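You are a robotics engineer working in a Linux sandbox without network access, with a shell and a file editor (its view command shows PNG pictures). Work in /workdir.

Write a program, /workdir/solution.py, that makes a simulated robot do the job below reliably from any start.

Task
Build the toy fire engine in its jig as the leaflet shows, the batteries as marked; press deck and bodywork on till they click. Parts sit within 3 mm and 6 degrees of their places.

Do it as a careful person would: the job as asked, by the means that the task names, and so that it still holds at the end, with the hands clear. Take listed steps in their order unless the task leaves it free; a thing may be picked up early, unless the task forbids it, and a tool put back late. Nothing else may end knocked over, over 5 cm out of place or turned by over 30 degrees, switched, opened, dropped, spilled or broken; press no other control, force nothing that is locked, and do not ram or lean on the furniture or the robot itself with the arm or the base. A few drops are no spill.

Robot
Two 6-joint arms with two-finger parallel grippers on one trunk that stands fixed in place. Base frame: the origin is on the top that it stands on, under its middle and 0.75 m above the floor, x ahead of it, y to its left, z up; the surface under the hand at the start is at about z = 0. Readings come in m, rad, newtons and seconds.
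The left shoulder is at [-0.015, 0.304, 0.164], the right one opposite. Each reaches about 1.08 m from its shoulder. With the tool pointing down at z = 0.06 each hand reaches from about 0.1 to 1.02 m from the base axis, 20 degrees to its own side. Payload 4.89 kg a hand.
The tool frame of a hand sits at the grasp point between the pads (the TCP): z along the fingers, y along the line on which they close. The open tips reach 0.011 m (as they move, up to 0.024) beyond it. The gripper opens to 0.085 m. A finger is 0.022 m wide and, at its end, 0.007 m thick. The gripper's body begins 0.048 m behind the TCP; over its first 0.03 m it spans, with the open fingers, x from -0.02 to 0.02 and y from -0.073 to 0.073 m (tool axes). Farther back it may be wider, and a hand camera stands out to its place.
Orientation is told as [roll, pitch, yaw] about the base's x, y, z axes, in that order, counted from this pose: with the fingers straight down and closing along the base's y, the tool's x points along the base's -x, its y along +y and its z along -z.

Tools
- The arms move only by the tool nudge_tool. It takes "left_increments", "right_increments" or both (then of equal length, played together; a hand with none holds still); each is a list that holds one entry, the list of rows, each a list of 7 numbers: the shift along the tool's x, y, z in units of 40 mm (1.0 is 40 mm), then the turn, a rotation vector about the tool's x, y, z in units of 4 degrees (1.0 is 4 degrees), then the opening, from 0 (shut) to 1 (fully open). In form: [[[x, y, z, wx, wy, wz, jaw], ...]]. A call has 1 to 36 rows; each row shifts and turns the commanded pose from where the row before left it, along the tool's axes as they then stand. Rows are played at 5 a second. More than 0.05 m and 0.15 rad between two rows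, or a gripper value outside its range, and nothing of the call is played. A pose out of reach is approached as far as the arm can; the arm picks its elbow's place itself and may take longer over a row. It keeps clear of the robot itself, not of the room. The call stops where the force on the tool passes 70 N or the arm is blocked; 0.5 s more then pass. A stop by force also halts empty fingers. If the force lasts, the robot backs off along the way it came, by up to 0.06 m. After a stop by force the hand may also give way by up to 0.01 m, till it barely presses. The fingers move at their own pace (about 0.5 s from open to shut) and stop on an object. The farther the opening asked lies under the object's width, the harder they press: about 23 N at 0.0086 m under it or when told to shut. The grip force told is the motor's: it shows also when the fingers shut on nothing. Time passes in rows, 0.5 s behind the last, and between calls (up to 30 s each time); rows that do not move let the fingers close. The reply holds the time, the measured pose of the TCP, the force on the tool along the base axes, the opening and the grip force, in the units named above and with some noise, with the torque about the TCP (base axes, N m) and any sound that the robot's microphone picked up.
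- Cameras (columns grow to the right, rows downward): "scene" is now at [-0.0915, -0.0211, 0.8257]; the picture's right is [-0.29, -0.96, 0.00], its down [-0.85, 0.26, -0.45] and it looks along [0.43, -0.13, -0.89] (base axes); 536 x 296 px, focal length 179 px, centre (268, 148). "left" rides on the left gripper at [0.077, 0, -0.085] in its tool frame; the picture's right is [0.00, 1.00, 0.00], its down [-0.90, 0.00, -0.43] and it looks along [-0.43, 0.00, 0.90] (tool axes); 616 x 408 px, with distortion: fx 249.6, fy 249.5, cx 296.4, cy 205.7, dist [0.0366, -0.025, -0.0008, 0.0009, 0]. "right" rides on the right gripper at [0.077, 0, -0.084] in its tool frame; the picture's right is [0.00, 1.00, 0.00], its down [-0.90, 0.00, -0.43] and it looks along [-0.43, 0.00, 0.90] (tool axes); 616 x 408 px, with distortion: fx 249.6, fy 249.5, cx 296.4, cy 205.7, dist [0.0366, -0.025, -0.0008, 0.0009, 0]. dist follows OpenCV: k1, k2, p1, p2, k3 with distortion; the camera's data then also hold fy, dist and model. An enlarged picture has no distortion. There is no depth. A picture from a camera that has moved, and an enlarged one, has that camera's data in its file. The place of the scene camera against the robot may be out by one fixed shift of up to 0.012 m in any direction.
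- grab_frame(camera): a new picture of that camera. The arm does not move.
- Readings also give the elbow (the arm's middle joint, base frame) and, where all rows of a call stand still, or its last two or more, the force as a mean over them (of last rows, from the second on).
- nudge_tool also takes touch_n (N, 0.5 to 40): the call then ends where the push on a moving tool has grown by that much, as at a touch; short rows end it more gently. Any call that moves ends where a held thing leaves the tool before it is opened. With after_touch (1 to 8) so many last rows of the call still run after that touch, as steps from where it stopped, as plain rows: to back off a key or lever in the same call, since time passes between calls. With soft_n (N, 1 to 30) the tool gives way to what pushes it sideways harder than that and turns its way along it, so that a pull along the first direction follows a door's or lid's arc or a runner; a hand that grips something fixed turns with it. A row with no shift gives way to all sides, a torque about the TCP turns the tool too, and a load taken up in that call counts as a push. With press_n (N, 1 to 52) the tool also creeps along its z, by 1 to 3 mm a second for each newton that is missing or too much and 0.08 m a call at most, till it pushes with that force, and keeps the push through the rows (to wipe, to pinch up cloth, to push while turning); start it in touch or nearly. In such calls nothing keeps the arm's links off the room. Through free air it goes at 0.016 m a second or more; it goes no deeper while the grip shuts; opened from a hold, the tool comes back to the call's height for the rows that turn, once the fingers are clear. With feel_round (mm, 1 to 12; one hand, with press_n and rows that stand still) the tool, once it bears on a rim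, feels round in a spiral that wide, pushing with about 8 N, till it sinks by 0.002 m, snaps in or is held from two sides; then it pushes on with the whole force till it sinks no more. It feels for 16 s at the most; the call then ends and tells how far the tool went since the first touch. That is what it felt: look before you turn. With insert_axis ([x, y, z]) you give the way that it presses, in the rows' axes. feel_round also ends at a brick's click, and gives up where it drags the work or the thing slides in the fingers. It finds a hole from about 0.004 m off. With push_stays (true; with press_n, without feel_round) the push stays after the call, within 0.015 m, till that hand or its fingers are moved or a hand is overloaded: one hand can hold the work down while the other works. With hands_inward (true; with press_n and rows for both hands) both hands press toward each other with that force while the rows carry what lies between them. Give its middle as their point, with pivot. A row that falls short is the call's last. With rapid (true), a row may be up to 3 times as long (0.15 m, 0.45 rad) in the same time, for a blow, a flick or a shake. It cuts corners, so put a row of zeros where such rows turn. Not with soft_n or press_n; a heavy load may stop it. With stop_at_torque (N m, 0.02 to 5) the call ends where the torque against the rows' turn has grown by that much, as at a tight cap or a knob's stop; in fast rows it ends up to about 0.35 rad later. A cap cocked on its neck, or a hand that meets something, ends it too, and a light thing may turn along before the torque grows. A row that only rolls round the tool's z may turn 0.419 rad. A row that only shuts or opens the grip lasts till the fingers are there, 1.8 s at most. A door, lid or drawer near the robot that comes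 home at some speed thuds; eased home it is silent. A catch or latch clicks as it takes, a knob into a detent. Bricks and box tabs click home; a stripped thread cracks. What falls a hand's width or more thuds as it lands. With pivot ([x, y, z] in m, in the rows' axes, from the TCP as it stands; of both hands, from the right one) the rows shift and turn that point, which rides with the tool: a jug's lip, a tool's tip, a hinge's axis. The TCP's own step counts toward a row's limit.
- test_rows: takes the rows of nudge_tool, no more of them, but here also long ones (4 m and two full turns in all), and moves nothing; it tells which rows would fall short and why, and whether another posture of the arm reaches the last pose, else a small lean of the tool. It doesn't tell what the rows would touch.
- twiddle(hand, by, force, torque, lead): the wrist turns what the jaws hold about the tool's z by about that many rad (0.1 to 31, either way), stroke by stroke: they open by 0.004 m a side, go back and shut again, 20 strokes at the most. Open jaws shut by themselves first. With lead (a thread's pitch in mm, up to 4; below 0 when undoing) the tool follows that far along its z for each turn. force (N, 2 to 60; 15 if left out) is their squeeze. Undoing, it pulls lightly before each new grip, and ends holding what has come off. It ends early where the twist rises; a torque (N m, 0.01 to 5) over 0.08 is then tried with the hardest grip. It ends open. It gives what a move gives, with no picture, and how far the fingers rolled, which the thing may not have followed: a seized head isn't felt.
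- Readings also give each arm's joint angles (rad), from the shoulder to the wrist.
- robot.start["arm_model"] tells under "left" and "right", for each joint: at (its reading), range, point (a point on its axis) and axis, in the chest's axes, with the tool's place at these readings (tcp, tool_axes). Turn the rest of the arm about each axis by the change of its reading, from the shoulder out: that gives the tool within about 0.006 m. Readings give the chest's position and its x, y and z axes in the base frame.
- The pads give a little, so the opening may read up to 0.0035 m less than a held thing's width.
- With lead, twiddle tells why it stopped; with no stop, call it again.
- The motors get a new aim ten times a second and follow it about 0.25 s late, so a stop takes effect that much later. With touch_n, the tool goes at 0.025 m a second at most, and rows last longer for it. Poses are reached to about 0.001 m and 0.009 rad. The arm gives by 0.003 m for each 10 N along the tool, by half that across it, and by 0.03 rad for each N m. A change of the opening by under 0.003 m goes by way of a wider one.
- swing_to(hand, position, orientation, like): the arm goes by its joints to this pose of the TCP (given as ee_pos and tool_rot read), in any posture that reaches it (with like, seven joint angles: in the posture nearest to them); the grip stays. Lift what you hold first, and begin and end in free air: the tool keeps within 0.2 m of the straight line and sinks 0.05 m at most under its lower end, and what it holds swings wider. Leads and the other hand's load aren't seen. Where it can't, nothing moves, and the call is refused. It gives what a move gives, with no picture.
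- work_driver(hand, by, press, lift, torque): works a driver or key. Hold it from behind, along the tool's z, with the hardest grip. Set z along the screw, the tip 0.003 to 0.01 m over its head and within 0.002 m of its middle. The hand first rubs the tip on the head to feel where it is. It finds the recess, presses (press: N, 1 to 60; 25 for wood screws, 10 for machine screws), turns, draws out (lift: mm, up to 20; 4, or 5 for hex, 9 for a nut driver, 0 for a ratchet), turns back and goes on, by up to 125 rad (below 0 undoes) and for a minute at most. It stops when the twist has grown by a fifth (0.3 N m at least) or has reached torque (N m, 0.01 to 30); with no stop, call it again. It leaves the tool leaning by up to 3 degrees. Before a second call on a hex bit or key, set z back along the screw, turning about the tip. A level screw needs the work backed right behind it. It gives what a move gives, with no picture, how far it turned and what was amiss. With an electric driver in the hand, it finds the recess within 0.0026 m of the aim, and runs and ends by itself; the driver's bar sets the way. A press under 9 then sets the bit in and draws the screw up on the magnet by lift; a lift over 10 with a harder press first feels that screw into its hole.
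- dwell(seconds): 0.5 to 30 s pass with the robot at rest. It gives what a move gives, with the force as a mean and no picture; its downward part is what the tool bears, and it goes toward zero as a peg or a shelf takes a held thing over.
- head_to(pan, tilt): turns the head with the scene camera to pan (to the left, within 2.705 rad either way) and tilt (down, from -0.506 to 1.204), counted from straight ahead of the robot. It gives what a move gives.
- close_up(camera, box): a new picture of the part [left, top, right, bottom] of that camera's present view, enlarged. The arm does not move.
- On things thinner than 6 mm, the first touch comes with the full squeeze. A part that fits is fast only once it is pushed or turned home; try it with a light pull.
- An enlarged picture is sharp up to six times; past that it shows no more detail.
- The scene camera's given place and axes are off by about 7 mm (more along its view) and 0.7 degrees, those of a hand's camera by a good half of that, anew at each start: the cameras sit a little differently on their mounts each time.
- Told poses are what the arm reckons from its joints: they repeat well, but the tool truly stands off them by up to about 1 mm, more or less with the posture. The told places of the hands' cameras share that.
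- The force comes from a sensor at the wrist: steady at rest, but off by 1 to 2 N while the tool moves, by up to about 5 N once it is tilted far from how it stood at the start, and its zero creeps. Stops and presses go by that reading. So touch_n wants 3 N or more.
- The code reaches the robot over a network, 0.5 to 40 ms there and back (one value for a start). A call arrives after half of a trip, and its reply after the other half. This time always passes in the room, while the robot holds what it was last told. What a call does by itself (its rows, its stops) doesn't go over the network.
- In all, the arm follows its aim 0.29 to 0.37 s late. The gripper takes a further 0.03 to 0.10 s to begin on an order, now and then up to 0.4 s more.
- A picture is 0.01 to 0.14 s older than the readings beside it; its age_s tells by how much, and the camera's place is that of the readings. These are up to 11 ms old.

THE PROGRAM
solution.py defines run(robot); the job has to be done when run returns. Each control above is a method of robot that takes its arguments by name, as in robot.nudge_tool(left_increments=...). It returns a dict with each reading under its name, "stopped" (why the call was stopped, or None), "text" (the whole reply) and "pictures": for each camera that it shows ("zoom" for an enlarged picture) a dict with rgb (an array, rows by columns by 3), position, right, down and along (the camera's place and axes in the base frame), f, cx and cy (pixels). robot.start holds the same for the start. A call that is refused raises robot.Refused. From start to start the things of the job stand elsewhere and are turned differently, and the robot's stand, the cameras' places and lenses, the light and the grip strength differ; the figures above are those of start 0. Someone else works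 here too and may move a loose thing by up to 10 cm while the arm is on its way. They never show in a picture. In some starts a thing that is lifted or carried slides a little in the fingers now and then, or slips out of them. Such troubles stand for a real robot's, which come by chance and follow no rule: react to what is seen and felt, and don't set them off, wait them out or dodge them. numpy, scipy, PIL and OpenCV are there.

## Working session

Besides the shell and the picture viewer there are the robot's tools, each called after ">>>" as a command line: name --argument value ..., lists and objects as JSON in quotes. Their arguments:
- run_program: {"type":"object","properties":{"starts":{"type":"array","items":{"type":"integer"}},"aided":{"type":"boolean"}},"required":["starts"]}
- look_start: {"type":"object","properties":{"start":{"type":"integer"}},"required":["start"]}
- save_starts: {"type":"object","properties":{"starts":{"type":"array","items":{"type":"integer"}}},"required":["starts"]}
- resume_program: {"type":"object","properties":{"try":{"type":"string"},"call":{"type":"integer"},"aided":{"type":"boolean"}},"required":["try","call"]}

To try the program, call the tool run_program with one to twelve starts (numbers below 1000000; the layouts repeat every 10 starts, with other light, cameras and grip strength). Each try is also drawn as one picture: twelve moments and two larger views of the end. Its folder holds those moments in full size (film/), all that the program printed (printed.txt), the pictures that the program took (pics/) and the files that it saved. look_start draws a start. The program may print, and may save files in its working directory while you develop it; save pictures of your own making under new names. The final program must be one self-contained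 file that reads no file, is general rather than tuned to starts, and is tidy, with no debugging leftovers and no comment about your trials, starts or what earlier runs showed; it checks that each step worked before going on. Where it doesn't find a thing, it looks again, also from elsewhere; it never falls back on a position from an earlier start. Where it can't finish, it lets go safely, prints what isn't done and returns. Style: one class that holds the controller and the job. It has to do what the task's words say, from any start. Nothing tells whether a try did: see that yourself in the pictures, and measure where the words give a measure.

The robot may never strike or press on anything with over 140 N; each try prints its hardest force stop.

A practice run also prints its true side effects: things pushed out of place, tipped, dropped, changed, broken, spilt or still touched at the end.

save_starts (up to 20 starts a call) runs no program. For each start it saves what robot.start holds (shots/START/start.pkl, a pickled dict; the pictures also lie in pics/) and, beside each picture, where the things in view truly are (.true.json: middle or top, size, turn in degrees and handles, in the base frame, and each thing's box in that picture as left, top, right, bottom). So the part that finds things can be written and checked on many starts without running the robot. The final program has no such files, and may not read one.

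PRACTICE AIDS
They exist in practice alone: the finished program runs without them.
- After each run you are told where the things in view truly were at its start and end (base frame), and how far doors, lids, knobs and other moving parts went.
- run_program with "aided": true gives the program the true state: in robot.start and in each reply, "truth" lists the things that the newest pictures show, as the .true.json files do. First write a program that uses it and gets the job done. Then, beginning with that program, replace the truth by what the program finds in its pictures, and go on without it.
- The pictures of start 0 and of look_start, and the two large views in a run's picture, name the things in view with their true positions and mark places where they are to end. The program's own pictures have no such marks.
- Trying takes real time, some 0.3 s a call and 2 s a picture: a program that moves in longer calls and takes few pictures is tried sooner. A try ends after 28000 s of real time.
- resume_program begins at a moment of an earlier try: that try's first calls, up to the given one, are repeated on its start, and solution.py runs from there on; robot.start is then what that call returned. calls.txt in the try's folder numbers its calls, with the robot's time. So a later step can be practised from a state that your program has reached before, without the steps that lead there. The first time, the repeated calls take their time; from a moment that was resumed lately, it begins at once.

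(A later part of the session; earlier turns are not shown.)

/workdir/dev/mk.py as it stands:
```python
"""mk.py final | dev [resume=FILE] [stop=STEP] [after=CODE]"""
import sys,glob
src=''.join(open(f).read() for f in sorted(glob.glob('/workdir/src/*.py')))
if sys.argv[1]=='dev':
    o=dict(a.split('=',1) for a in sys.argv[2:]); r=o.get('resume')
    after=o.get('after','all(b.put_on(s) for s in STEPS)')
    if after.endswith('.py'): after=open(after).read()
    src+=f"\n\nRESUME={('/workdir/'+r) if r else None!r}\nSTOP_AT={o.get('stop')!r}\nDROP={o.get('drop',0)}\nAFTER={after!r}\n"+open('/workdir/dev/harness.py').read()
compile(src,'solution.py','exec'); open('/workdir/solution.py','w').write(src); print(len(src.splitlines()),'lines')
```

View /tmp/m.png

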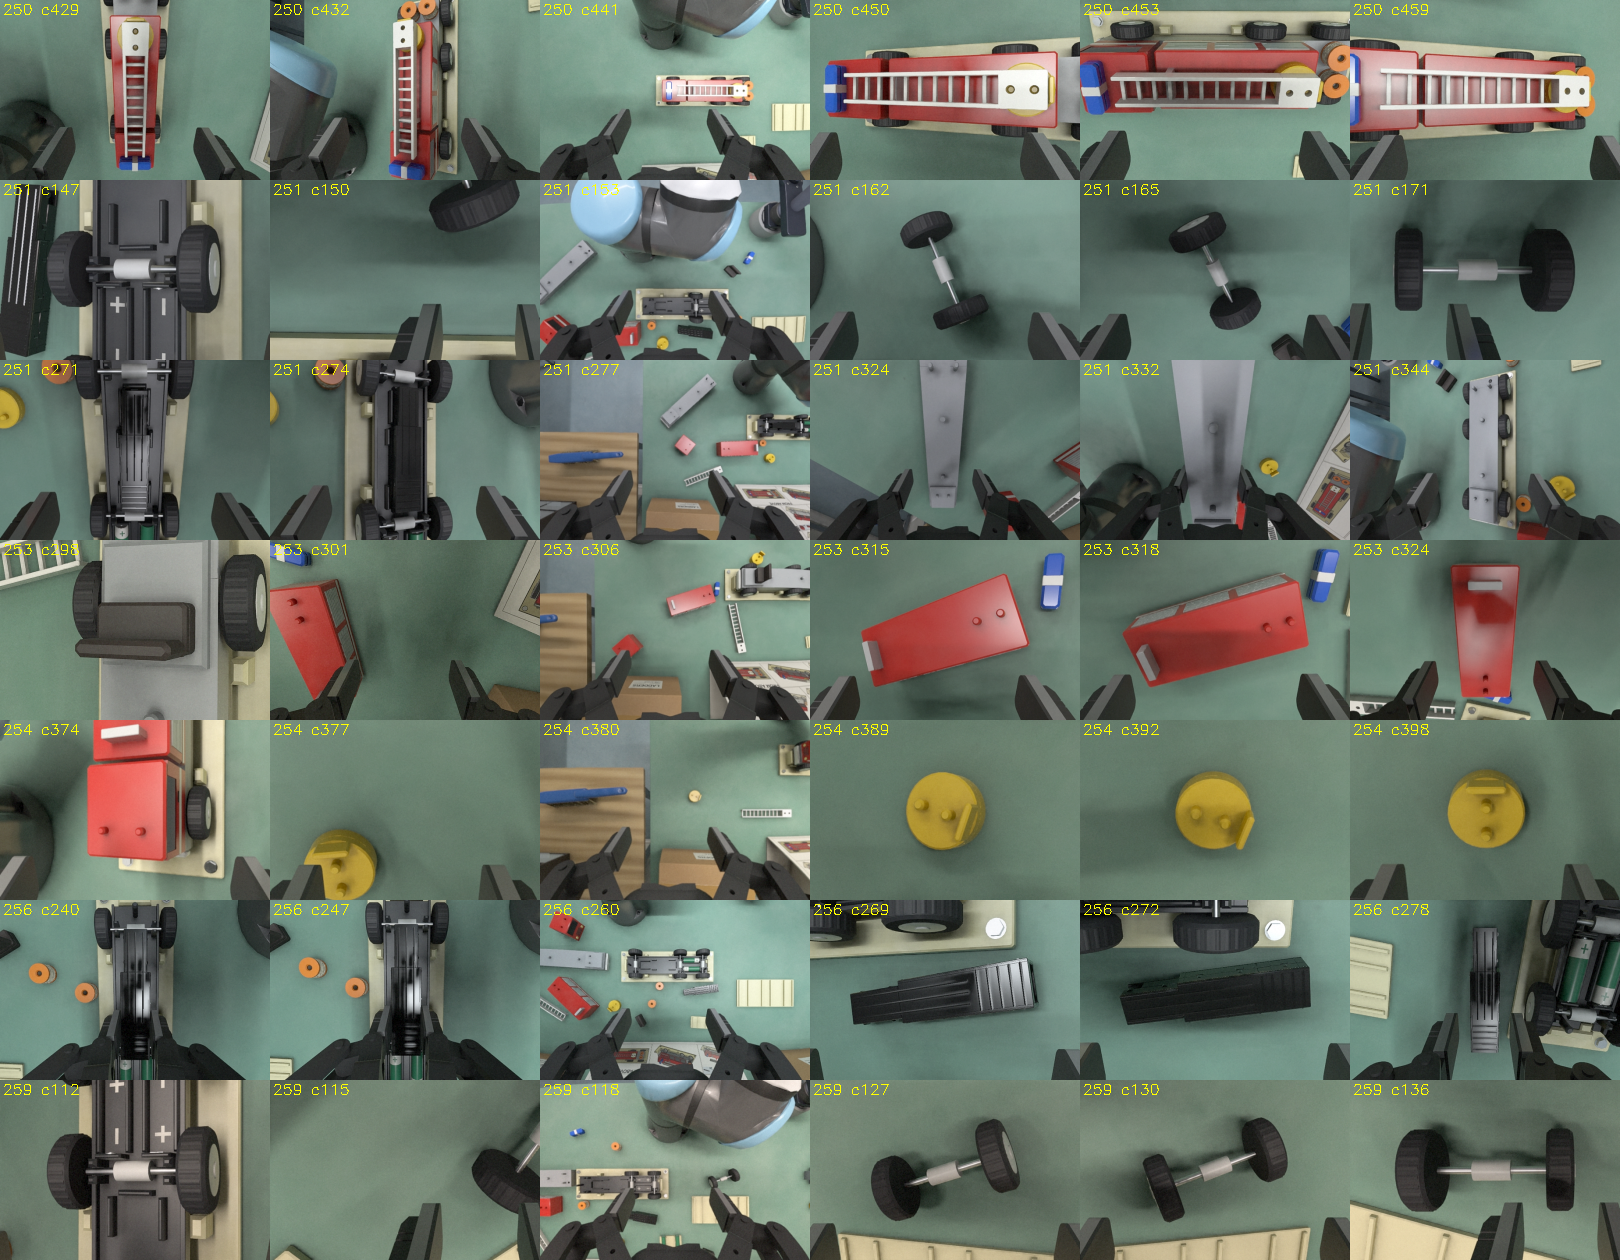

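```bash
cd /workdir; sed -n 1372,1500p final_v5.py; python dev/mk.py dev
```

```text
        """Takes the open hand to a viewpoint if it has room there; tells whether it got there."""
        return (arm_allows(hand, [goal], JAW + 20)
                and gap(moved(goal, gripper(JAW).outline), self.room(hand), WELL_CLEAR) >= WELL_CLEAR
                and (self.jig is None or self.calibrate(hand)) and self.travel(hand, goal))

    def overlook(self, x, y, height=.47):
        """A picture from above a spot, by the hand at work if it can get there; [] if neither can."""
        for hand, slant in itertools.product(self.hands_for((x, y)), (0, .3, -.3, -.6)):
            toward = np.arctan2(y - base_of(hand)[1], x - base_of(hand)[0])
            if self.take_stand(hand, viewpoint((x, y, 0), height, 0, slant, toward)):
                return [self.frame(hand)]
        return []

    def look_round(self, points, count):
        """Enlarged pictures of these points from up to so many sides."""
        middle, views, sides = (points.min(0) + points.max(0)) / 2, [], []
        distance = max(.2, .9 * np.ptp(points, axis=0).max())
        for hand in self.hands_for(middle):
            goals = [(toward, far, viewpoint(middle, distance + far, yaw_of(self.aim[hand]) + turn, .4, toward))
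                     for far in (0, .08, .2) for turn in (0, 1.5, -1.5, PI) for toward in np.arange(8) * PI / 4]
            while goals and len(views) < count:
                goals.sort(key=lambda entry: -norm(entry[2] - self.aim[hand]) - 20 * entry[1])
                toward, _, goal = goals.pop()
                if all(abs(wrap(toward - side)) > 1.5 for side in sides) and self.take_stand(hand, goal):
                    views.append(self.close_up(hand, points))
                    sides.append(toward)
            if len(views) > 1:
                break
        return views

    def identify(self, views, kind, count):
        """The poses of up to count things of a kind that lie as they were laid out, besides the known ones."""
        body, known, zone = SHAPES[kind], self.things(), self.zone()
        hints = [(score * share_in_sight(view, body, place), place, view) for view in views
                 for score, place in candidates(view, kind, known, zone)]
        tried, found, chosen = [], [], []
        for score, place, view in sorted(hints, key=lambda hint: -hint[0]):
            if len(tried) < 2 + 3 * count and sum(norm(place[:2, 3] - xy) < .025 for xy in tried) < 2:
                tried.append(place[:2, 3])
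                place, quality = recognise(view, kind, place, known)
                found.append((score + 2 * quality, quality, place))
        for _, quality, place in sorted(found, key=lambda entry: -entry[0]):
            if quality > .3 and all(norm(place[:2, 3] - taken[:2, 3]) > .022 for taken in chosen):
                chosen.append(place)
        return chosen[:count]

    def search_for(self, kind, views, hints=()):
        """Finds one more part of a kind, however it lies, or near one of these poses; tells whether it did."""
        body, known = SHAPES[kind], self.things()
        tall = [(Record(solids=[solid for solid in self.fixed.solids if solid.corners[:, 2].max() > .1]), flat())]
        views = [masked(view, tall) for view in views]
        zone = self.zone() & (mat_in(views) | footprint(known)) & ~footprint(tall)
        guesses = [*locate(views, kind, known, zone), *hints]
        guesses = [settle(views, kind, place, known, (3, 2, 1)) for place in guesses]
        guesses += [(place, 1.) for place in self.identify(views, kind, 1)]
        guesses = [place for place, _ in sorted(guesses, key=lambda guess: -guess[1])]
        for _ in range(2):
            if not guesses:
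                break
            spot = middle_of(body, guesses[0])
            here = [norm(middle_of(body, place) - spot) < .04 for place in guesses]
            self.loose.append(loose_part(kind, guesses[0]))
            close = self.look_round(moved(guesses[0], body.corners), 3)
            self.loose.pop()
            closer = locate([sorted_by_hues(view) for view in close], kind, known, norm(BENCH - spot[:2], axis=2) < .04)
            place, quality = best_fit(close, kind, [*itertools.compress(guesses, here), *closer], known)
            if quality > .3:
                self.loose.append(loose_part(kind, tidied(kind, place), sure=True))
                return True
            guesses = [place for place, tried in zip(guesses, here) if not tried]
        return False

    def find_jig(self):
        for y in (-.3, .2, -.7, -.05, .5, -.5):
            for place in self.identify(self.overlook(.33, y), 'jig', 2):
                self.jig = place
                if self.calibrate(min(SIDE, key=lambda hand: norm(base_of(hand) - place[:3, 3]))):
                    return True
                self.jig = None
        return False

    def calibrate(self, hand):
        """Finds the camera's error on its mount from the jig, seen from several sides; the first hand also fixes
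        the jig's place and tells its front from its back."""
        if hand in self.mount:
            return True
        body, middle, first = joined(self.assembly(flat())), self.jig[:3, 3], not self.mount
        toward, seen, lead = np.arctan2(*(middle - base_of(hand))[1::-1]), [], 0
        for shift, yaw, lean in ((.1, 0, 0), (-.1, 0, 0), (0, 0, .45), (0, 1.45, 0), (0, -1.45, 0)):
            goals = [viewpoint(middle + (0, shift, 0), distance, yaw, slant + lean, toward)
                     for distance, slant in ((.28, 0), (.3, -.25), (.3, .3), (.36, .55), (.45, .75), (.55, .85))]
            if not any(arm_allows(hand, [goal], JAW) and self.travel(hand, goal, still=3) for goal in goals):
                continue
            view = self.close_up(hand, moved(self.jig, body.corners))
            fits = [sighted(view, body, self.jig @ flat(yaw=turn)) for turn in (0, PI)[:1 + first]]
            place, quality = fits[0]
            if quality > (.42 if first else .33) and abs(place[2, 3]) < 30 * MM:
                seen.append(Record(quality=quality, told=view.told, jig=inv(view.told) @ place))
                lead += quality - fits[-1][1]
                self.jig = flat(*place[:2, 3], 0, yaw_of(place)) if first else self.jig
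            elif first and not seen and lean:
                return False
        seen = [one for one in seen if one.quality > .7 * max(rest.quality for rest in seen)]
        if len(seen) < 2:
            return False
        self.mount[hand], jig = solve_mount(seen, self.jig, .1 if first else .002)
        self.jig_for[hand] = jig @ flat(yaw=PI * (lead < 0))
        self.jig = self.jig_for[hand] if first else self.jig
        return True

    def sweep(self, x, shift):
        """Pictures of the whole bench from above."""
        ys = self.jig[1, 3] + shift + np.linspace(-.48, .48, 5)
        return [view for y in (ys if self.active == 'right' else ys[::-1]) for view in self.overlook(x, y)]

    def survey(self):
        """Finds all parts that are still to be put on, and what else stands on the bench."""
        self.loose, self.bumps, views = [], [], []
        for x, shift in ((.38, 0), (.25, .08)):
            views += self.sweep(x, shift)
            for kind in filter(self.missing, list(LOOKS)[1:]):
                self.loose += [loose_part(kind, place) for place in self.identify(views, kind, self.missing(kind))]
            self.fixed, self.vacant = fixtures(views, self.things(), self.zone())
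            if not any(map(self.missing, LOOKS)):
                return
        for kind in LOOKS:
            all(self.search_for(kind, views) for _ in range(self.missing(kind)))
        self.fixed, self.vacant = fixtures(views, self.things(), self.zone())

2123 lines
```

>>> run_program --starts '[251,250,256]' --aided true

```text
start 251: the program ran to its end; ended at 615 s after 377 calls; force stops 0; side effects: none; picture: runs/052_start251/film.png
truly, at the start (base frame, m): chassis middle [0.243, 0.03, 0.015], turned -92.0 degrees; wheel axle middle [0.407, 0.214, 0.022], turned 132.0 degrees; wheel axle middle [0.065, -0.119, 0.022], turned 117.0 degrees; wheel axle middle [0.164, -0.221, 0.022], turned -177.0 degrees; drive gearbox middle [0.365, -0.238, 0.011], turned -97.0 degrees; penlight battery middle [0.439, -0.085, 0.012], turned 2.0 degrees; penlight battery middle [0.441, -0.131, 0.012], turned 2.0 degrees; bench seat middle [0.164, -0.115, 0.017], turned -45.0 degrees; hose reel middle [0.321, -0.098, 0.01], turned -9.0 degrees; hose reel middle [0.342, -0.382, 0.01], turned 64.0 degrees; deck middle [0.171, -0.688, 0.018], turned -48.0 degrees; cab middle [0.353, -0.702, 0.029], turned 52.0 degrees; light bar middle [0.104, -0.288, 0.008], turned 31.0 degrees; tank body middle [0.365, -0.492, 0.029], turned 92.0 degrees; turntable middle [0.404, -0.345, 0.012], turned 131.0 degrees; ladder middle [0.48, -0.621, 0.006], turned -68.0 degrees
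truly, at the end (base frame, m): chassis middle [0.275, -0.28, 0.037], turned -90.0 degrees; wheel axle middle [0.276, -0.239, 0.034], turned 90.0 degrees; wheel axle middle [0.275, -0.167, 0.034], turned 90.0 degrees; wheel axle middle [0.275, -0.381, 0.034], turned 90.0 degrees; drive gearbox middle [0.276, -0.309, 0.037], turned -91.0 degrees; penlight battery middle [0.291, -0.202, 0.033], turned -90.0 degrees; penlight battery middle [0.262, -0.202, 0.033], turned 90.0 degrees; bench seat middle [0.164, -0.115, 0.017], turned -45.0 degrees; hose reel middle [0.321, -0.098, 0.01], turned -9.0 degrees; hose reel middle [0.342, -0.382, 0.01], turned 64.0 degrees; cab middle [0.353, -0.702, 0.029], turned 52.0 degrees; light bar middle [0.122, -0.031, 0.008], turned -150.0 degrees; tank body middle [0.365, -0.492, 0.029], turned 92.0 degrees; turntable middle [0.404, -0.345, 0.012], turned 131.0 degrees; ladder middle [0.48, -0.621, 0.006], turned -68.0 degrees; drive hub middle [0.425, 0.525, 0.01], turned -90.0 degrees
gone lightbar  69
found lightbar 80 (103.6,-287.4,0.0 y30.9) up [0.0, 0.0, 1.0] err [0.0, -1.0, 0.0] yaw 31.0 tilt 0
pick failed lightbar 86
relay deck  False 100
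slid middle axle 153 [0.1, -0.1, -5.1] [0.0, -0.0, 0.1]
slid front axle 174 [-0.3, 0.4, -7.5] [0.4, -0.0, -0.1]
pick failed battery 213
found battery 246 (375.2,-131.4,0.0 y-53.5) up [-0.0, -0.0, 1.0] err [1.0, -1.0, -0.0] yaw -54.0 tilt 9
carry failed battery 255 ng left the tool; the commanded pose is 
check failed gearbox 300
pressed gearbox True 0 -> 0 306
pressed gearbox True 0 -> 0 312
relay deck  False 312
survey 312
relay deck  False 343
survey 343
relay deck  False 375
Not put on: deck, left reel, right reel, seat, tank, cab, turntable, lightbar, ladder
calls 377 t 614.8 wall 603

start 250: the program ran to its end; ended at 767 s after 496 calls; force stops 0; side effects: none; picture: runs/052_start250/film.png
truly, at the start (base frame, m): chassis middle [0.155, 0.008, 0.015], turned 69.0 degrees; wheel axle middle [0.243, 0.228, 0.022], turned -3.0 degrees; wheel axle middle [0.35, 0.201, 0.022], turned -94.0 degrees; wheel axle middle [0.387, -0.299, 0.022], turned 50.0 degrees; drive gearbox middle [0.09, -0.241, 0.011], turned -31.0 degrees; penlight battery middle [0.448, -0.112, 0.012], turned 1.0 degrees; penlight battery middle [0.449, -0.159, 0.012], turned 1.0 degrees; bench seat middle [0.425, -0.447, 0.017], turned 2.0 degrees; hose reel middle [0.467, -0.288, 0.01], turned -73.0 degrees; hose reel middle [0.283, -0.052, 0.01], turned 94.0 degrees; deck middle [0.154, -0.565, 0.018], turned -4.0 degrees; cab middle [0.395, -0.755, 0.029], turned 7.0 degrees; light bar middle [0.515, -0.542, 0.008], turned -149.0 degrees; tank body middle [0.366, -0.592, 0.029], turned 88.0 degrees; turntable middle [0.456, -0.381, 0.012], turned -90.0 degrees; ladder middle [0.45, -0.59, 0.006], turned -98.0 degrees
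truly, at the end (base frame, m): chassis middle [0.276, -0.281, 0.037], turned -90.0 degrees; wheel axle middle [0.276, -0.381, 0.034], turned -90.0 degrees; wheel axle middle [0.276, -0.239, 0.034], turned -90.0 degrees; wheel axle middle [0.277, -0.167, 0.034], turned 90.0 degrees; penlight battery middle [0.29, -0.204, 0.033], turned -90.0 degrees; penlight battery middle [0.263, -0.204, 0.033], turned 90.0 degrees; bench seat middle [0.276, -0.369, 0.076], turned -90.0 degrees; hose reel middle [0.261, -0.17, 0.062], turned -43.0 degrees; hose reel middle [0.29, -0.17, 0.062], turned 64.0 degrees; deck middle [0.276, -0.284, 0.049], turned -90.0 degrees; cab middle [0.276, -0.38, 0.081], turned -90.0 degrees; light bar middle [0.276, -0.393, 0.112], turned -90.0 degrees; tank body middle [0.276, -0.274, 0.081], turned -90.0 degrees; turntable middle [0.275, -0.224, 0.108], turned -90.0 degrees; ladder middle [0.276, -0.292, 0.116], turned -90.0 degrees; carton of ladders middle [0.65, -0.72, 0.055], turned -92.0 degrees
slid right reel 279 [0.1, 0.1, -0.0] [0.1, 0.0, 0.0]
pick failed turntable 363
slid turntable 374 [-0.4, 0.1, 0.0] [-0.0, -0.0, 2.6]
set_in turntable True 373 9
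pressed turntable False 1 -> 0 396
found turntable 405 (276.3,-224.4,96.5 y-89.8) up [0.0, 0.0, 1.0] err [-1.0, 0.0, -1.0] yaw -90.0 tilt 0
435 heard: pop, snap | stopped in row 12 (right hand): the force on the tool changed by as muc
pressed lightbar True 1 -> 1 451
pressed turntable True 1 -> 1 459
pressed cab True 1 -> 0 465
pressed ladder True 1 -> 0 494
The fire engine is built.
calls 496 t 767.4 wall 842

start 256: the program ran to its end; ended at 646 s after 428 calls; force stops 0; side effects: none; picture: runs/052_start256/film.png
truly, at the start (base frame, m): chassis middle [0.164, -0.119, 0.015], turned 68.0 degrees; wheel axle middle [0.488, 0.113, 0.022], turned 67.0 degrees; wheel axle middle [0.22, 0.107, 0.022], turned 79.0 degrees; wheel axle middle [0.461, -0.002, 0.022], turned 170.0 degrees; drive gearbox middle [0.355, -0.168, 0.011], turned -82.0 degrees; penlight battery middle [0.467, -0.139, 0.012], turned -3.0 degrees; penlight battery middle [0.465, -0.185, 0.012], turned -3.0 degrees; bench seat middle [0.459, -0.37, 0.017], turned -60.0 degrees; hose reel middle [0.4, -0.331, 0.01], turned -103.0 degrees; hose reel middle [0.342, -0.305, 0.01], turned -19.0 degrees; deck middle [0.251, -0.614, 0.018], turned 86.0 degrees; light bar middle [0.48, -0.46, 0.008], turned -131.0 degrees; tank body middle [0.381, -0.585, 0.029], turned 47.0 degrees; turntable middle [0.408, -0.459, 0.012], turned 139.0 degrees; ladder middle [0.191, -0.378, 0.006], turned 84.0 degrees; wheel rest middle [0.365, 0.055, 0.005], turned -90.0 degrees
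truly, at the end (base frame, m): chassis middle [0.276, -0.279, 0.037], turned -90.0 degrees; wheel axle middle [0.276, -0.165, 0.034], turned 89.0 degrees; wheel axle middle [0.276, -0.237, 0.034], turned 90.0 degrees; wheel axle middle [0.276, -0.379, 0.034], turned 90.0 degrees; drive gearbox middle [0.276, -0.308, 0.037], turned -90.0 degrees; penlight battery middle [0.29, -0.201, 0.033], turned -90.0 degrees; penlight battery middle [0.262, -0.202, 0.033], turned 90.0 degrees; bench seat middle [0.276, -0.368, 0.076], turned -90.0 degrees; hose reel middle [0.291, -0.168, 0.062], turned -73.0 degrees; hose reel middle [0.262, -0.168, 0.062], turned -19.0 degrees; deck middle [0.276, -0.282, 0.049], turned -90.0 degrees; cab middle [0.275, -0.378, 0.081], turned -90.0 degrees; light bar middle [0.275, -0.391, 0.112], turned -90.0 degrees; tank body middle [0.276, -0.272, 0.081], turned -90.0 degrees; turntable middle [0.276, -0.222, 0.108], turned -90.0 degrees; ladder middle [0.276, -0.29, 0.116], turned -90.0 degrees
slid right reel 259 [0.0, 0.2, -0.0] [0.1, -0.0, 0.0]
slid seat 281 [-0.1, -0.0, -2.1] [0.0, -0.0, -0.0]
slid tank 304 [-0.1, -0.2, -3.9] [0.0, -0.0, 0.0]
slid turntable 351 [0.0, 0.0, 0.0] [-0.0, 0.0, -1.5]
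set_in turntable True 350 9
360 heard: pop
pressed turntable True 1 -> 0 374
slid lightbar 385 [-0.0, 0.1, -0.0] [0.0, 0.0, 0.0]
pressed ladder True 1 -> 0 426
The fire engine is built.
calls 428 t 646.0 wall 722
```

```bash
cd /workdir; cp final_v5.py solution.py; grep -nE "identify|==|survey|found|gone|relay|PICK deck" runs/052_start251/log.txt | cut -c1-200 | head -90
```

```text
4:  identify jig ['(277.8,-276.2,-0.1 y-90.1)']
57:  identify tank ['(364.8,-490.3,0.0 y92.2)']
58:  identify deck ['(169.3,-685.4,0.0 y-47.6)']
59:  identify chassis ['(243.6,31.0,-0.0 y-92.2)']
60:  identify ladder []
61:  identify cab ['(353.0,-699.9,-0.0 y51.8)']
62:  identify gearbox ['(364.1,-237.1,0.0 y-97.5)']
63:  identify axle ['(164.2,-219.5,-0.0 y1.3)', '(64.7,-118.6,-0.1 y117.2)', '(406.5,214.9,-0.2 y131.4)']
64:  identify battery ['(439.5,-83.5,5.0 y2.1)', '(441.2,-129.7,5.0 y4.1)']
65:  identify turntable ['(404.1,-344.2,0.0 y150.7)']
66:  identify reel ['(319.7,-95.8,0.0 y0.0)', '(342.6,-381.1,0.0 y-0.0)']
67:  identify lightbar ['(103.1,-286.8,-0.0 y30.7)']
68:  identify seat ['(163.7,-113.3,-0.0 y-45.9)']
106:  identify ladder ['(479.8,-620.5,-0.0 y-67.9)']
107:== prepare (call 66, t 114, wall 123)
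113:gone lightbar  69
122:  identify lightbar ['(104.2,-287.7,-0.0 y31.5)']
127:found lightbar 80 (103.6,-287.4,0.0 y30.9) up [0.0, 0.0, 1.0] err [0.0, -1.0, 0.0] yaw 31.0 tilt 0
143:relay deck  False 100
144:== chassis (call 100, t 204, wall 212)
186:== rear axle (call 122, t 248, wall 252)
216:== middle axle (call 143, t 270, wall 273)
246:== front axle (call 164, t 295, wall 296)
276:== left battery (call 185, t 320, wall 319)
311:== right battery (call 210, t 350, wall 346)
348:  identify battery ['(374.0,-129.9,5.0 y-54.1)']
355:found battery 246 (375.2,-131.4,0.0 y-53.5) up [-0.0, -0.0, 1.0] err [1.0, -1.0, -0.0] yaw -54.0 tilt 9
387:== gearbox (call 278, t 441, wall 423)
440:== deck (call 312, t 483, wall 462)
441:relay deck  False 312
442:survey 312
453:  identify tank ['(364.8,-490.2,0.0 y92.1)']
454:  identify deck ['(169.4,-685.3,0.0 y-47.6)']
455:  identify ladder []
456:  identify cab ['(353.0,-699.7,-0.0 y51.7)']
457:  identify turntable ['(404.0,-344.2,0.0 y164.5)']
458:  identify reel ['(321.2,-97.0,-0.0 y0.0)', '(342.4,-381.3,-0.0 y0.0)']
459:  identify lightbar ['(120.4,-30.3,-0.0 y29.9)']
460:  identify seat ['(163.5,-113.5,-0.0 y-46.0)']
472:  identify ladder ['(479.9,-620.1,-0.0 y-67.9)']
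473:relay deck  False 343
474:survey 343
486:  identify tank ['(365.0,-490.5,-0.0 y92.2)']
487:  identify deck ['(169.2,-685.8,0.0 y-47.6)']
488:  identify ladder []
489:  identify cab ['(353.2,-700.1,-0.0 y51.8)']
490:  identify turntable ['(404.3,-344.8,0.0 y126.8)']
491:  identify reel ['(320.6,-97.5,-0.0 y0.0)', '(342.3,-381.6,-0.0 y0.0)']
492:  identify lightbar ['(121.8,-30.5,-0.0 y29.7)']
493:  identify seat ['(163.6,-114.4,-0.0 y-44.8)']
505:  identify ladder ['(479.8,-620.0,-0.0 y-68.0)']
506:relay deck  False 375
```

```bash
cd /workdir; sed -n 944,1162p final_v5.py; cat dev/why5.py | head -60; ls runs/052_start251/state*
```

```text
    return None


def column(radius, z0, z1, x=0, y=0):
    return lathe(x, y, [(radius, z0), (radius, z1)], sides=16)


MAST = shape((DARK, [column(54, 0, 100, -5), block(-70, 30, -40, 40, 100, 800)]))
WALL = shape((GREY, [block(730, 800, -1500, 1500, 0, 1500)]))      # the hands never work beyond the bench's back
MAST_AXIS = np.array([[(-.02, 0, 0)], [(-.02, 0, .8)]])
FOOT = shape((DARK, [column(76, 0, 25), column(63, 25, 230)]))
FOOT_ROOM = shape((DARK, [lathe(0, 0, [(78, 0), (104, 47), (108, 80), (108, 110), (63, 230)])]))   # to be kept free
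SHOULDER = shape((DARK, [column(62, 0, 210)]))
UPPER_ARM, FOREARM = (shape((GREY, [column(radius, -radius, length + radius)]))
                      for radius, length in ((62, 425), (50, 392)))
UPPER_ARM_ROOM = shape((GREY, [lathe(0, 0, [(33, -82), (80, -35), (87, 0), (87, 425), (60, 490)], sides=16)]))


def posture(hand, tools):
    """How the arm stands for each of these tool poses, with its elbow up."""
    top = base_of(hand) + (0, 0, .164)
    wrist = tools[:, :3, 3] - .242 * tools[:, :3, 2] - top
    radius = norm(wrist[:, :2], axis=1)
    heading = np.arctan2(wrist[:, 1], wrist[:, 0]) + SIDE[hand] * np.arcsin(np.minimum(.134 / radius, 1))
    ahead = np.column_stack([np.cos(heading), np.sin(heading), 0 * heading])
    across = np.cross((0, 0, 1), ahead)
    link = np.cross(tools[:, :3, 2], across)
    link /= norm(link, axis=1)[:, None]
    out, up = ((wrist - .1 * link) * ahead).sum(1), (wrist - .1 * link)[:, 2]
    span = np.hypot(out, up)
    lift = np.arctan2(up, out) + np.arccos(np.clip((.425 ** 2 - .392 ** 2 + span ** 2) / (.85 * span), -1, 1))
    elbow = top + .425 * (np.cos(lift)[:, None] * ahead + np.outer(np.sin(lift), (0, 0, 1)))
    inward = -.134 * SIDE[hand] * across
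    return Record(heading=heading, radius=radius, span=span, lift=lift, top=top, inward=inward, elbow=elbow,
                  wrist=top + out[:, None] * ahead + np.outer(up, (0, 0, 1)),
                  roll=np.arctan2(-(link * tools[:, :3, 1]).sum(1), -(link * tools[:, :3, 0]).sum(1)))


def to_segment(points, a, b):
    """Distances from the points (n x k x 3) to one segment for each n."""
    a, b = np.broadcast_arrays(a, b)
    way, points = (b - a)[:, None], points - a[:, None]
    along = np.clip((points * way).sum(-1) / (way * way).sum(-1), 0, 1)
    return norm(points - along[..., None] * way, axis=-1)


def arm_allows(hand, tools, width=None):
    """Whether the arm reaches all the poses and, with the hand so far open (mm), stays off the robot itself."""
    tools = np.array(tools)
    arm = posture(hand, tools)
    if not ((arm.radius > .16) & (arm.span > .155) & (arm.span < .8) & (arm.lift < 3.1)
            & (np.abs(arm.roll) < 2.98) & (np.abs(arm.heading) < 2.9)).all():
        return False
    if width is None:
        return True
    shoulder, points = arm.top + arm.inward, gripper(round(width)).outline[::7]
    own, mast = [(base_of(hand)[None], arm.top), (arm.top, shoulder), (shoulder, arm.elbow + arm.inward)], MAST_AXIS
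    tests = [(points, .09, own), (points, .091, [mast]), (CAMERA[None, :3, 3], .1, [(arm.elbow, arm.wrist)])]
    return all(to_segment(swept(tools, points).reshape(len(tools), -1, 3), *link).min() > room
               for points, room, links in tests for link in links)


def shoulder_gap(hand, tools, load):
    """The least room between the points of the hand's load (tool frame) and its own shoulder and upper arm."""
    arm, points = posture(hand, np.array(tools)), swept(tools, load[::2]).reshape(len(tools), -1, 3)
    return to_segment(points, arm.top + arm.inward, arm.elbow + arm.inward).min() - STOUT


def limbs_clear(hand, tools, scene):
    """Whether the arm's links stay off the bench and the scene at these tool poses."""
    tools = np.array(tools)
    arm = posture(hand, tools)
    chain = [arm.top + arm.inward, arm.elbow + arm.inward, arm.elbow, arm.wrist, arm.wrist + arm.inward,
             tools[:, :3, 3] - .242 * tools[:, :3, 2]]
    points = np.concatenate([np.linspace(a, b, 7)[1:].reshape(-1, 3) for a, b in zip(chain, chain[1:])])
    others, round_shoulder = [entry for entry in scene if entry[0] is not FOOT_ROOM], STOUT + 3 * MM
    return (points[:, 2].min() > LIMB and gap(points, scene, LIMB) >= LIMB
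            and gap(chain[0], others, round_shoulder) >= round_shoulder)


def laid_along(a, b):
    """A pose at a whose z axis points at b."""
    way = (b - a) / norm(b - a)
    axis = np.cross((0, 0, 1), way) + 1e-9
    return pose(a, axis / norm(axis) * np.arccos(way[2]))


def arm_scene(hand, tool, width, upper=UPPER_ARM):
    """The whole arm as a scene of (shape, pose)."""
    arm = posture(hand, tool[None])
    inward, elbow = arm.inward[0], arm.elbow[0]
    return [(FOOT, pose(base_of(hand))), (SHOULDER, laid_along(arm.top, arm.top + inward)),
            (upper, laid_along(arm.top + inward, elbow + inward)), (FOREARM, laid_along(elbow, arm.wrist[0])),
            (gripper(round(width)), tool)]


def aside(hand, bearing):
    """A pose for the idle hand, high up and so far round its base to the outer side."""
    return pose(base_of(hand)) @ flat(yaw=bearing * SIDE[hand]) @ flat(.42, 0, .36) @ DOWN


def viewpoint(target, distance, yaw, slant=0., toward=0.):
    """The tool's pose whose camera looks at the target, its sight slanted from the vertical to the heading toward."""
    tilt = pose(turn=(slant * np.sin(toward), -slant * np.cos(toward), 0))
    return pose(target) @ tilt @ flat(z=distance, yaw=yaw + PI / 2) @ pose(turn=(PI, 0, 0)) @ inv(CAMERA)


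# ---------------------------------------------------------------- paths (lists of tool poses, one for each row)

def line(a, b, step=.04, turn=.13):
    """The poses after a, up to b."""
    count = int(max(norm((b - a)[:3, 3]) / step, norm(turn_of(inv(a) @ b)) / turn)) + 1
    return [between(a, b, (k + 1) / count) for k in range(count)]


def leg(a, b):
    return line(a, b, .03) if norm(a - b) > 1e-4 else []


def raised(tool, height):
    return shifted(tool, (0, 0, height))


def backed(tool, height):
    """The tool drawn up by this height in the plane of its pads; close to an arm's foot, back along its fingers."""
    close = np.clip((.16 - min(norm((tool[:3, 3] - base_of(hand))[:2]) for hand in SIDE)) / .02, 0, 1)
    way = (1 - close) * ((0, 0, 1) - tool[2, 1] * tool[:3, 1]) - close * tool[:3, 2]
    return shifted(tool, way * height / max(way[2], .5))


def off_feet(points):
    """The level shift that takes the low ones of these points out from under the room round the arms' feet."""
    away = np.concatenate([points - base_of(hand) for hand in SIDE])
    depth = (FOOT_ROOM.high[0] + 4 * MM - norm(away[:, :2], axis=1)) * (away[:, 2] < .11)
    deepest = away[np.argmax(depth)] * (1, 1, 0)
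    return deepest / norm(deepest) * max(depth.max(), 0)


def swing(hand, a, b, radius):
    """From a to b, straight where that keeps the radius from the arm's base, and never rolling through its stop."""
    base, arm = base_of(hand), posture(hand, np.array([a, b]))
    ends = np.array([a[:3, 3], b[:3, 3]]) - base
    bearing, far = np.arctan2(ends[:, 1], ends[:, 0]), norm(ends[:, :2], axis=1)
    yaw = arm.heading + arm.roll + wrap(np.array([yaw_of(a), yaw_of(b)]) - arm.heading - arm.roll)
    tilts = [flat(yaw=-turn) @ shifted(end, -end[:3, 3]) for turn, end in zip(yaw, (a, b))]
    u = np.linspace(0, 1, 400)
    arc = min(abs(bearing[1] - bearing[0]), 2.8) / PI
    chord = np.sinc(arc) / ((1 - u) * np.sinc((1 - u) * arc) / far[0] + u * np.sinc(u * arc) / far[1])
    angle = np.interp(u, (0, 1), bearing)
    xy = np.maximum(chord, radius)[:, None] * np.column_stack([np.cos(angle), np.sin(angle)])
    bend = turn_of(inv(tilts[0]) @ tilts[1])
    effort = np.maximum(np.hypot(norm(np.diff(xy, axis=0), axis=1), (ends[1, 2] - ends[0, 2]) / 399) / .044,
                        (abs(yaw[1] - yaw[0]) + norm(bend)) / 399 / .135)
    effort = np.concatenate([[0], np.cumsum(effort + 1e-9)])
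    path = [flat(np.interp(v, u, xy[:, 0]) + base[0], np.interp(v, u, xy[:, 1]) + base[1],
                 np.interp(v, (0, 1), ends[:, 2]), np.interp(v, (0, 1), yaw)) @ tilts[0] @ pose(turn=bend * v)
            for v in np.interp(np.linspace(0, effort[-1], int(effort[-1]) + 2), effort, u)]
    return leg(a, path[0]) + path[1:] + leg(path[-1], b)


def swept(tools, points):
    tools = np.array(tools)
    return (points @ tools[:, :3, :3].transpose(0, 2, 1) + tools[:, None, :3, 3]).reshape(-1, 3)


def shaft_gap(tool, width, height, scene):
    """The room round the hand as it comes down to this pose from that height above it."""
    points = gripper(round(width)).outline
    least = gap(moved(tool, points), scene, 6 * MM)
    return least and gap(swept([backed(tool, z) for z in np.arange(0, height, .008) + .008], points), scene, least)


def way_out(hand, start, scene, width, load):
    """The path, from the start on, that draws a load from under the arms' feet and then, at need and where there
    is room, low over the bench from under the shoulder."""
    points = np.concatenate([gripper(round(width)).outline, load])
    shift = off_feet(moved(start, points))
    clear = raised(shifted(start, shift), .7 * norm(shift))
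    outward = np.arctan2(*(start[:3, 3] - base_of(hand))[1::-1])
    for far, lift, turn in [(0, 0, 0), *itertools.product((.03, .06, .09, .12), (.04, .02), (0, .6, -.6, 1.2, -1.2))]:
        low = raised(clear, lift)
        out = shifted(low, far * flat(yaw=outward + turn)[:3, 0])
        up = leg(out, raised(out, .1))
        if not far and shoulder_gap(hand, up, load) > 6 * MM:
            break
        level = [low, *line(low, out, .008)]
        if (far and shoulder_gap(hand, level + up, load) > 6 * MM and arm_allows(hand, level + up, width)
                and gap(swept(level, points), scene, 3 * MM) >= 3 * MM):
            return [start, *leg(start, clear), *leg(clear, low), low, *leg(low, out), out]
    return [start, *leg(start, clear), *leg(start, clear)[-1:]]


def route(hand, start, goal, scene, width, load=STROKE.outline, sag=0.):
    """A path up, over and down that keeps the hand, so far open (mm), and the points of its load (tool frame),
    which may sag so far, well clear of the scene, or else as clear as can be; None if there is none."""
    points = np.concatenate([gripper(round(width)).outline, load, load - sag * goal[2, :3]])
    below = max(tool[2, 3] - moved(tool, points)[:, 2].min() for tool in (start, goal))
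    path, widest = None, 3 * MM
    for height in (.07, .1, .135, .2, .06, .045):
        a, b = (raised(tool, max(height + below - tool[2, 3], 0)) for tool in (start, goal))
        up, down = leg(start, a), leg(b, goal)
        if not arm_allows(hand, [*up[1:], b, *down], width) or shoulder_gap(hand, [*up[1:], b, *down], load) < widest:
            continue
        for radius, front in ((0, 0), (.27, 0), (.33, 0), (0, .23), (.39, 0), (.33, .23)):
            c, d = (shifted(tool, (max(front - tool[0, 3], 0) * (front and abs(tool[1, 3]) < .3), 0, 0))
                    for tool in (a, b))
            over = leg(a, c) + swing(hand, c, d, radius) + leg(d, b)
            checked = up[1:] + over + down
            if not (arm_allows(hand, checked, width) and limbs_clear(hand, checked, scene)):
                continue
            tools = [between(q, p, third / 3) for p, q in zip([a, *over], over) for third in range(3)]
            room = min(gap(swept(tools, points), scene, WELL_CLEAR), shoulder_gap(hand, checked, load))
            if room > widest:
                path, widest = up + up[-1:] + over + (over[-1:] + down if down else []), room + MM
            if widest >= WELL_CLEAR:
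                return path
    return path


__name__='x'; exec(open('/workdir/dev/why4.py').read())
b0=load('runs/033_start177/state_061.pkl'); print(b0.jig[:3,3],np.degrees(yaw_of(b0.jig)))
for kind,w,t,XS in (('deck',56,3,(-60,-35,-15,5,28,50,70)),('chassis',56,1.5,(-55,-32,8,28,46))):
  st=[s for s in STEPS if s.kind==kind][0]; b=b0.at_turn(st); b.built={k:v for k,v in b.built.items() if k=='jig' or [s.name for s in STEPS].index(k)<STEPS.index(st)}; goal=b.seat_of(st); part=b.lying(kind)[0]
  print(kind,sags_of(kind),st.entry)
  for hand in SIDE:
    for x in XS:
        row=[]
        for g in grips(w,t,xs=(x,),lean=40):
            pl=Record(part=part,hand=hand,hold=g.hold,width=w,goal=goal,entry=st.entry); put=goal@g.hold
            if not arm_allows(hand,[put,raised(put,st.entry+.03)]): continue
            row.append(f"{np.degrees(np.arcsin(put[1,2])):.0f}{'a' if put[1,0]>0 else 'b'}:{'' if b.fits_goal(pl) else 'X'}"+'/'.join('%.0f'%(shoulder_gap(hand,[raised(put,z)],load_of(pl))/MM) for z in (st.entry+.02,st.entry+.035,st.entry+.055)))
        if row: print(' ',hand[0],x,' '.join(row))
runs/052_start251/state_066.pkl
runs/052_start251/state_100.pkl
runs/052_start251/state_122.pkl
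runs/052_start251/state_143.pkl
runs/052_start251/state_164.pkl
runs/052_start251/state_185.pkl
runs/052_start251/state_210.pkl
runs/052_start251/state_278.pkl
runs/052_start251/state_312.pkl
```

```bash
cd /workdir; cat dev/why4.py; echo ------; cat dev/why.py | head -40; echo -----; cat dev/rand2.py | head -60; cat dev/moved.py | head -50; nproc
```

```text
exec(open('/workdir/dev/w.py').read())
import collections
def load(f):
    b=FireEngineBuilder(Record(start={h+k:[0,0,0] for h in SIDE for k in('_ee_pos','_tool_rot')})); vars(b).update(pickle.load(open(f,'rb'))); b.step=[s for s in STEPS if s.name==b.step.name][0]; CURB[0]=b; return b
def why(b,part):
    k=part.kind; T=b.takes(part,GRIPS[k]+SPARE_GRIPS[k]+PINCHES[k]); C=collections.Counter(); good=[]
    named=[('things',b.things(part)),('fixed',[(b.fixed,flat())]),('bumps',b.bumps),('mast',[(MAST,flat())]),('foot',[(FOOT_ROOM,pose(base_of(h))) for h in SIDE])]
    for pl in T[::max(1,len(T)//600)]:
        take=take_of(pl); tools=[take,backed(take,pl.rise)]; r=[]
        if not all(arm_allows(pl.hand,tools,w) for w in (pl.opening,pl.width)): r.append('allows')
        if shaft_gap(take,pl.opening,.03,[(SHAPES[k],part.pose)])<2*MM: r.append('self')
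        for n,sc in named+[('idle',arm_scene(other(pl.hand),b.parking(other(pl.hand)),JAW,UPPER_ARM_ROOM))]:
            if not limbs_clear(pl.hand,tools,sc): r.append('limb-'+n)
            if min(shaft_gap(take,pl.opening,pl.rise,sc),shaft_gap(take,pl.width,.03,sc))<=1.2*MM: r.append(n)
        C[pl.hand[0],*r]+=1
        if not r: good.append(pl)
    print('  takes',len(T),sorted(C.items(),key=lambda e:len(e[0]))[:12],'good',len(good))
    for p in good[:25]:
        take=take_of(p); out=way_out(p.hand,take,b.room(p.hand,part),p.width,load_of(p))
        print('    ',p.hand[0],p.width,'lean',round(np.degrees(np.arccos(-take[2,2]))),'at',np.round(p.hold[:3,3]/MM),'cost %.1f'%p.cost,'out',np.round((out[-1]-take)[:3,3]/MM),'sg',[round(shoulder_gap(p.hand,[raised(out[-1],z)],load_of(p))/MM) for z in (0,.04,.08,.12)], 'lie', least_tilt(SHAPES[k],p.hold,p.width) is not None)
    return good
if __name__=='__main__':
    b=load(sys.argv[1]); 
    for p in b.lying(sys.argv[2]):
        print(np.round(p.pose[:3,3],3),np.degrees(yaw_of(p.pose)),len(p.barred)); why(b,p); t=time.time(); pl=b.relay_plan(p,[s for s in STEPS if s.kind==p.kind][0]); print(pl and tag(pl),time.time()-t)
------
__name__='x'
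exec(open('/workdir/dev/rand.py').read())
import collections
def why(b,part):
    k=part.kind; T=b.takes(part,GRIPS[k]+SPARE_GRIPS[k]+PINCHES[k]); C=collections.Counter(); good=[]
    named=[('things',b.things(part)),('fixed',[(b.fixed,flat())]),('mast',[(MAST,flat())]),('foot',[(FOOT_ROOM,pose(base_of(h))) for h in SIDE])]
    for pl in T[::max(1,len(T)//400)]:
        take=take_of(pl); tools=[take,backed(take,pl.rise)]; r=[]
        if not all(arm_allows(pl.hand,tools,w) for w in (pl.opening,pl.width)): r.append('allows')
        if shaft_gap(take,pl.opening,.03,[(SHAPES[k],part.pose)])<2*MM: r.append('self')
        for n,sc in named+[('idle',arm_scene(other(pl.hand),b.parking(other(pl.hand)),JAW))]:
            if not limbs_clear(pl.hand,tools,sc): r.append('limb-'+n)
            if min(shaft_gap(take,pl.opening,pl.rise,sc),shaft_gap(take,pl.width,.03,sc))<=1.2*MM: r.append(n)
        C[pl.hand[0],*r]+=1
        if not r: good.append(pl)
    print('  takes',len(T),sorted(C.items(),key=lambda e:len(e[0]))[:9],'good',[(p.hand[0],p.width,round(np.degrees(np.arccos(-take_of(p)[2,2])))) for p in good[:6]],len(good))
for a in sys.argv[1:]:
    seed,kind=a.split(':')[:2]; b=rworld(int(seed))
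    for p in b.lying(kind):
        o=moved(p.pose,SHAPES[kind].outline)
        if len(b.lying(kind))>1 and b.direct_plan(p) if False else False: continue
        print(seed,kind,np.round(p.pose[:2,3],3),'foot',round(min(norm((o-base_of(h))[:,:2],axis=1).min() for h in SIDE)/MM),'fixed',round(gap(o,[(b.fixed,flat())],.2)/MM),'things',round(gap(o,b.things(p),.2)/MM)); why(b,p)
-----
"""one part moved close to a foot: is there a plan?"""
__name__='x'; exec(open('/workdir/dev/rand.py').read())
signal.signal(signal.SIGALRM,alarm)
for seed in range(*map(int,sys.argv[1:4])):
    rng=np.random.default_rng(seed); b=world(int(rng.integers(10))); CURB[0]=b
    k='reel seat lightbar turntable axle cab ladder gearbox tank deck chassis battery'.split()[seed%12]; p=b.lying(k)[0]; h=b.active
    for _ in range(3000):
        a=rng.uniform(-1.9,1.9); W=flat(*(base_of(h)[:2]+rng.uniform(.075,.2)*np.array([np.cos(a),np.sin(a)])),0,rng.uniform(-PI,PI)); o=moved(W,SHAPES[k].outline)
        r=norm((o-base_of(h))[:,:2],axis=1).min()
        if .065<r<.1 and gap(o,b.things(p),.02)>.012 and gap(o,[(MAST,flat())],.03)>.01 and o[:,0].min()>-.035: break
    else: continue
    p.pose=W; st=[s for s in STEPS if s.kind==k][0]; t0=time.time(); signal.alarm(150)
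    try: pl=b.at_turn(st).direct_plan(p) or b.relay_plan(p,st)
    except TimeoutError: pl=None
    signal.alarm(0); print(seed,k,'y%.2f'%b.jig[1,3],'edge %.0f centre %.0f at %.0f'%(r/MM,norm((W[:3,3]-base_of(h))[:2])/MM,np.degrees(a)),pl and tag(pl),'%.0fs'%(time.time()-t0),flush=True)
"""false accepts of look_at when a long part is not where it is believed"""
import sys,re,glob,pickle,collections; sys.path.insert(0,'/tmp')
from sol_new import *
rng=np.random.default_rng(int(sys.argv[1])); R=collections.defaultdict(list)
for d in sorted(glob.glob('/workdir/runs/03[35]_start1*'))[int(sys.argv[1])::2]:
    L=open(d+'/log.txt').read().split('\n')
    for i,l in enumerate(L):
        if not l.startswith('  PICK') or not is_long(l.split()[1]): continue
        m=[re.match(r'   rec (\d+) (\w+) .* -> \((.*),(.*),(.*) y(.*)\) q (.*)',x) for x in L[i:i+60]]; m=[x for x in m if x][:1]
        if not m or m[0][2]!=l.split()[1] or float(m[0][7])<.3: continue
        m=m[0]; P=pickle.load(open(f'{d}/pic_{int(m[1]):03d}.pkl','rb')); kind=m[2]
        v=as_view(P['pic'],P['mount'],[(gripper(round(P['width'])),P['tool'])])
        true=flat(float(m[3])*MM,float(m[4])*MM,float(m[5])*MM,np.radians(float(m[6])))
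        me=min((p for p in P['loose'] if p.kind==kind),key=lambda p:norm(p.pose[:3,3]-true[:3,3]))
        if me.pose[2,2]<.99: continue
        others=[(SHAPES[p.kind],p.pose) for p in P['loose'] if p is not me]+[(SHAPES[p.kind],P['jig']@p.pose) for p in P['built'].values()]
        a=rng.uniform(0,2*PI)
        for tag,s,ways in (('same',me.pose,True),('along',true@flat(rng.uniform(15,100)*rng.choice([-1,1])*MM,rng.uniform(-10,10)*MM),rng.random()<.5),('any',true@flat(*rng.uniform(15,100)*MM*np.array([np.cos(a),np.sin(a)])),False)):
            p,q=recognise_moved(v,kind,s,others,ways); p0,q0=recognise(v,kind,s,others,all_ways=ways)
            R[kind,tag].append((misplaced(SHAPES[kind],p,true)/MM,q,misplaced(SHAPES[kind],p0,true)/MM,q0))
    pickle.dump(dict(R),open(f'/tmp/R{sys.argv[1]}.pkl','wb'))
2
```

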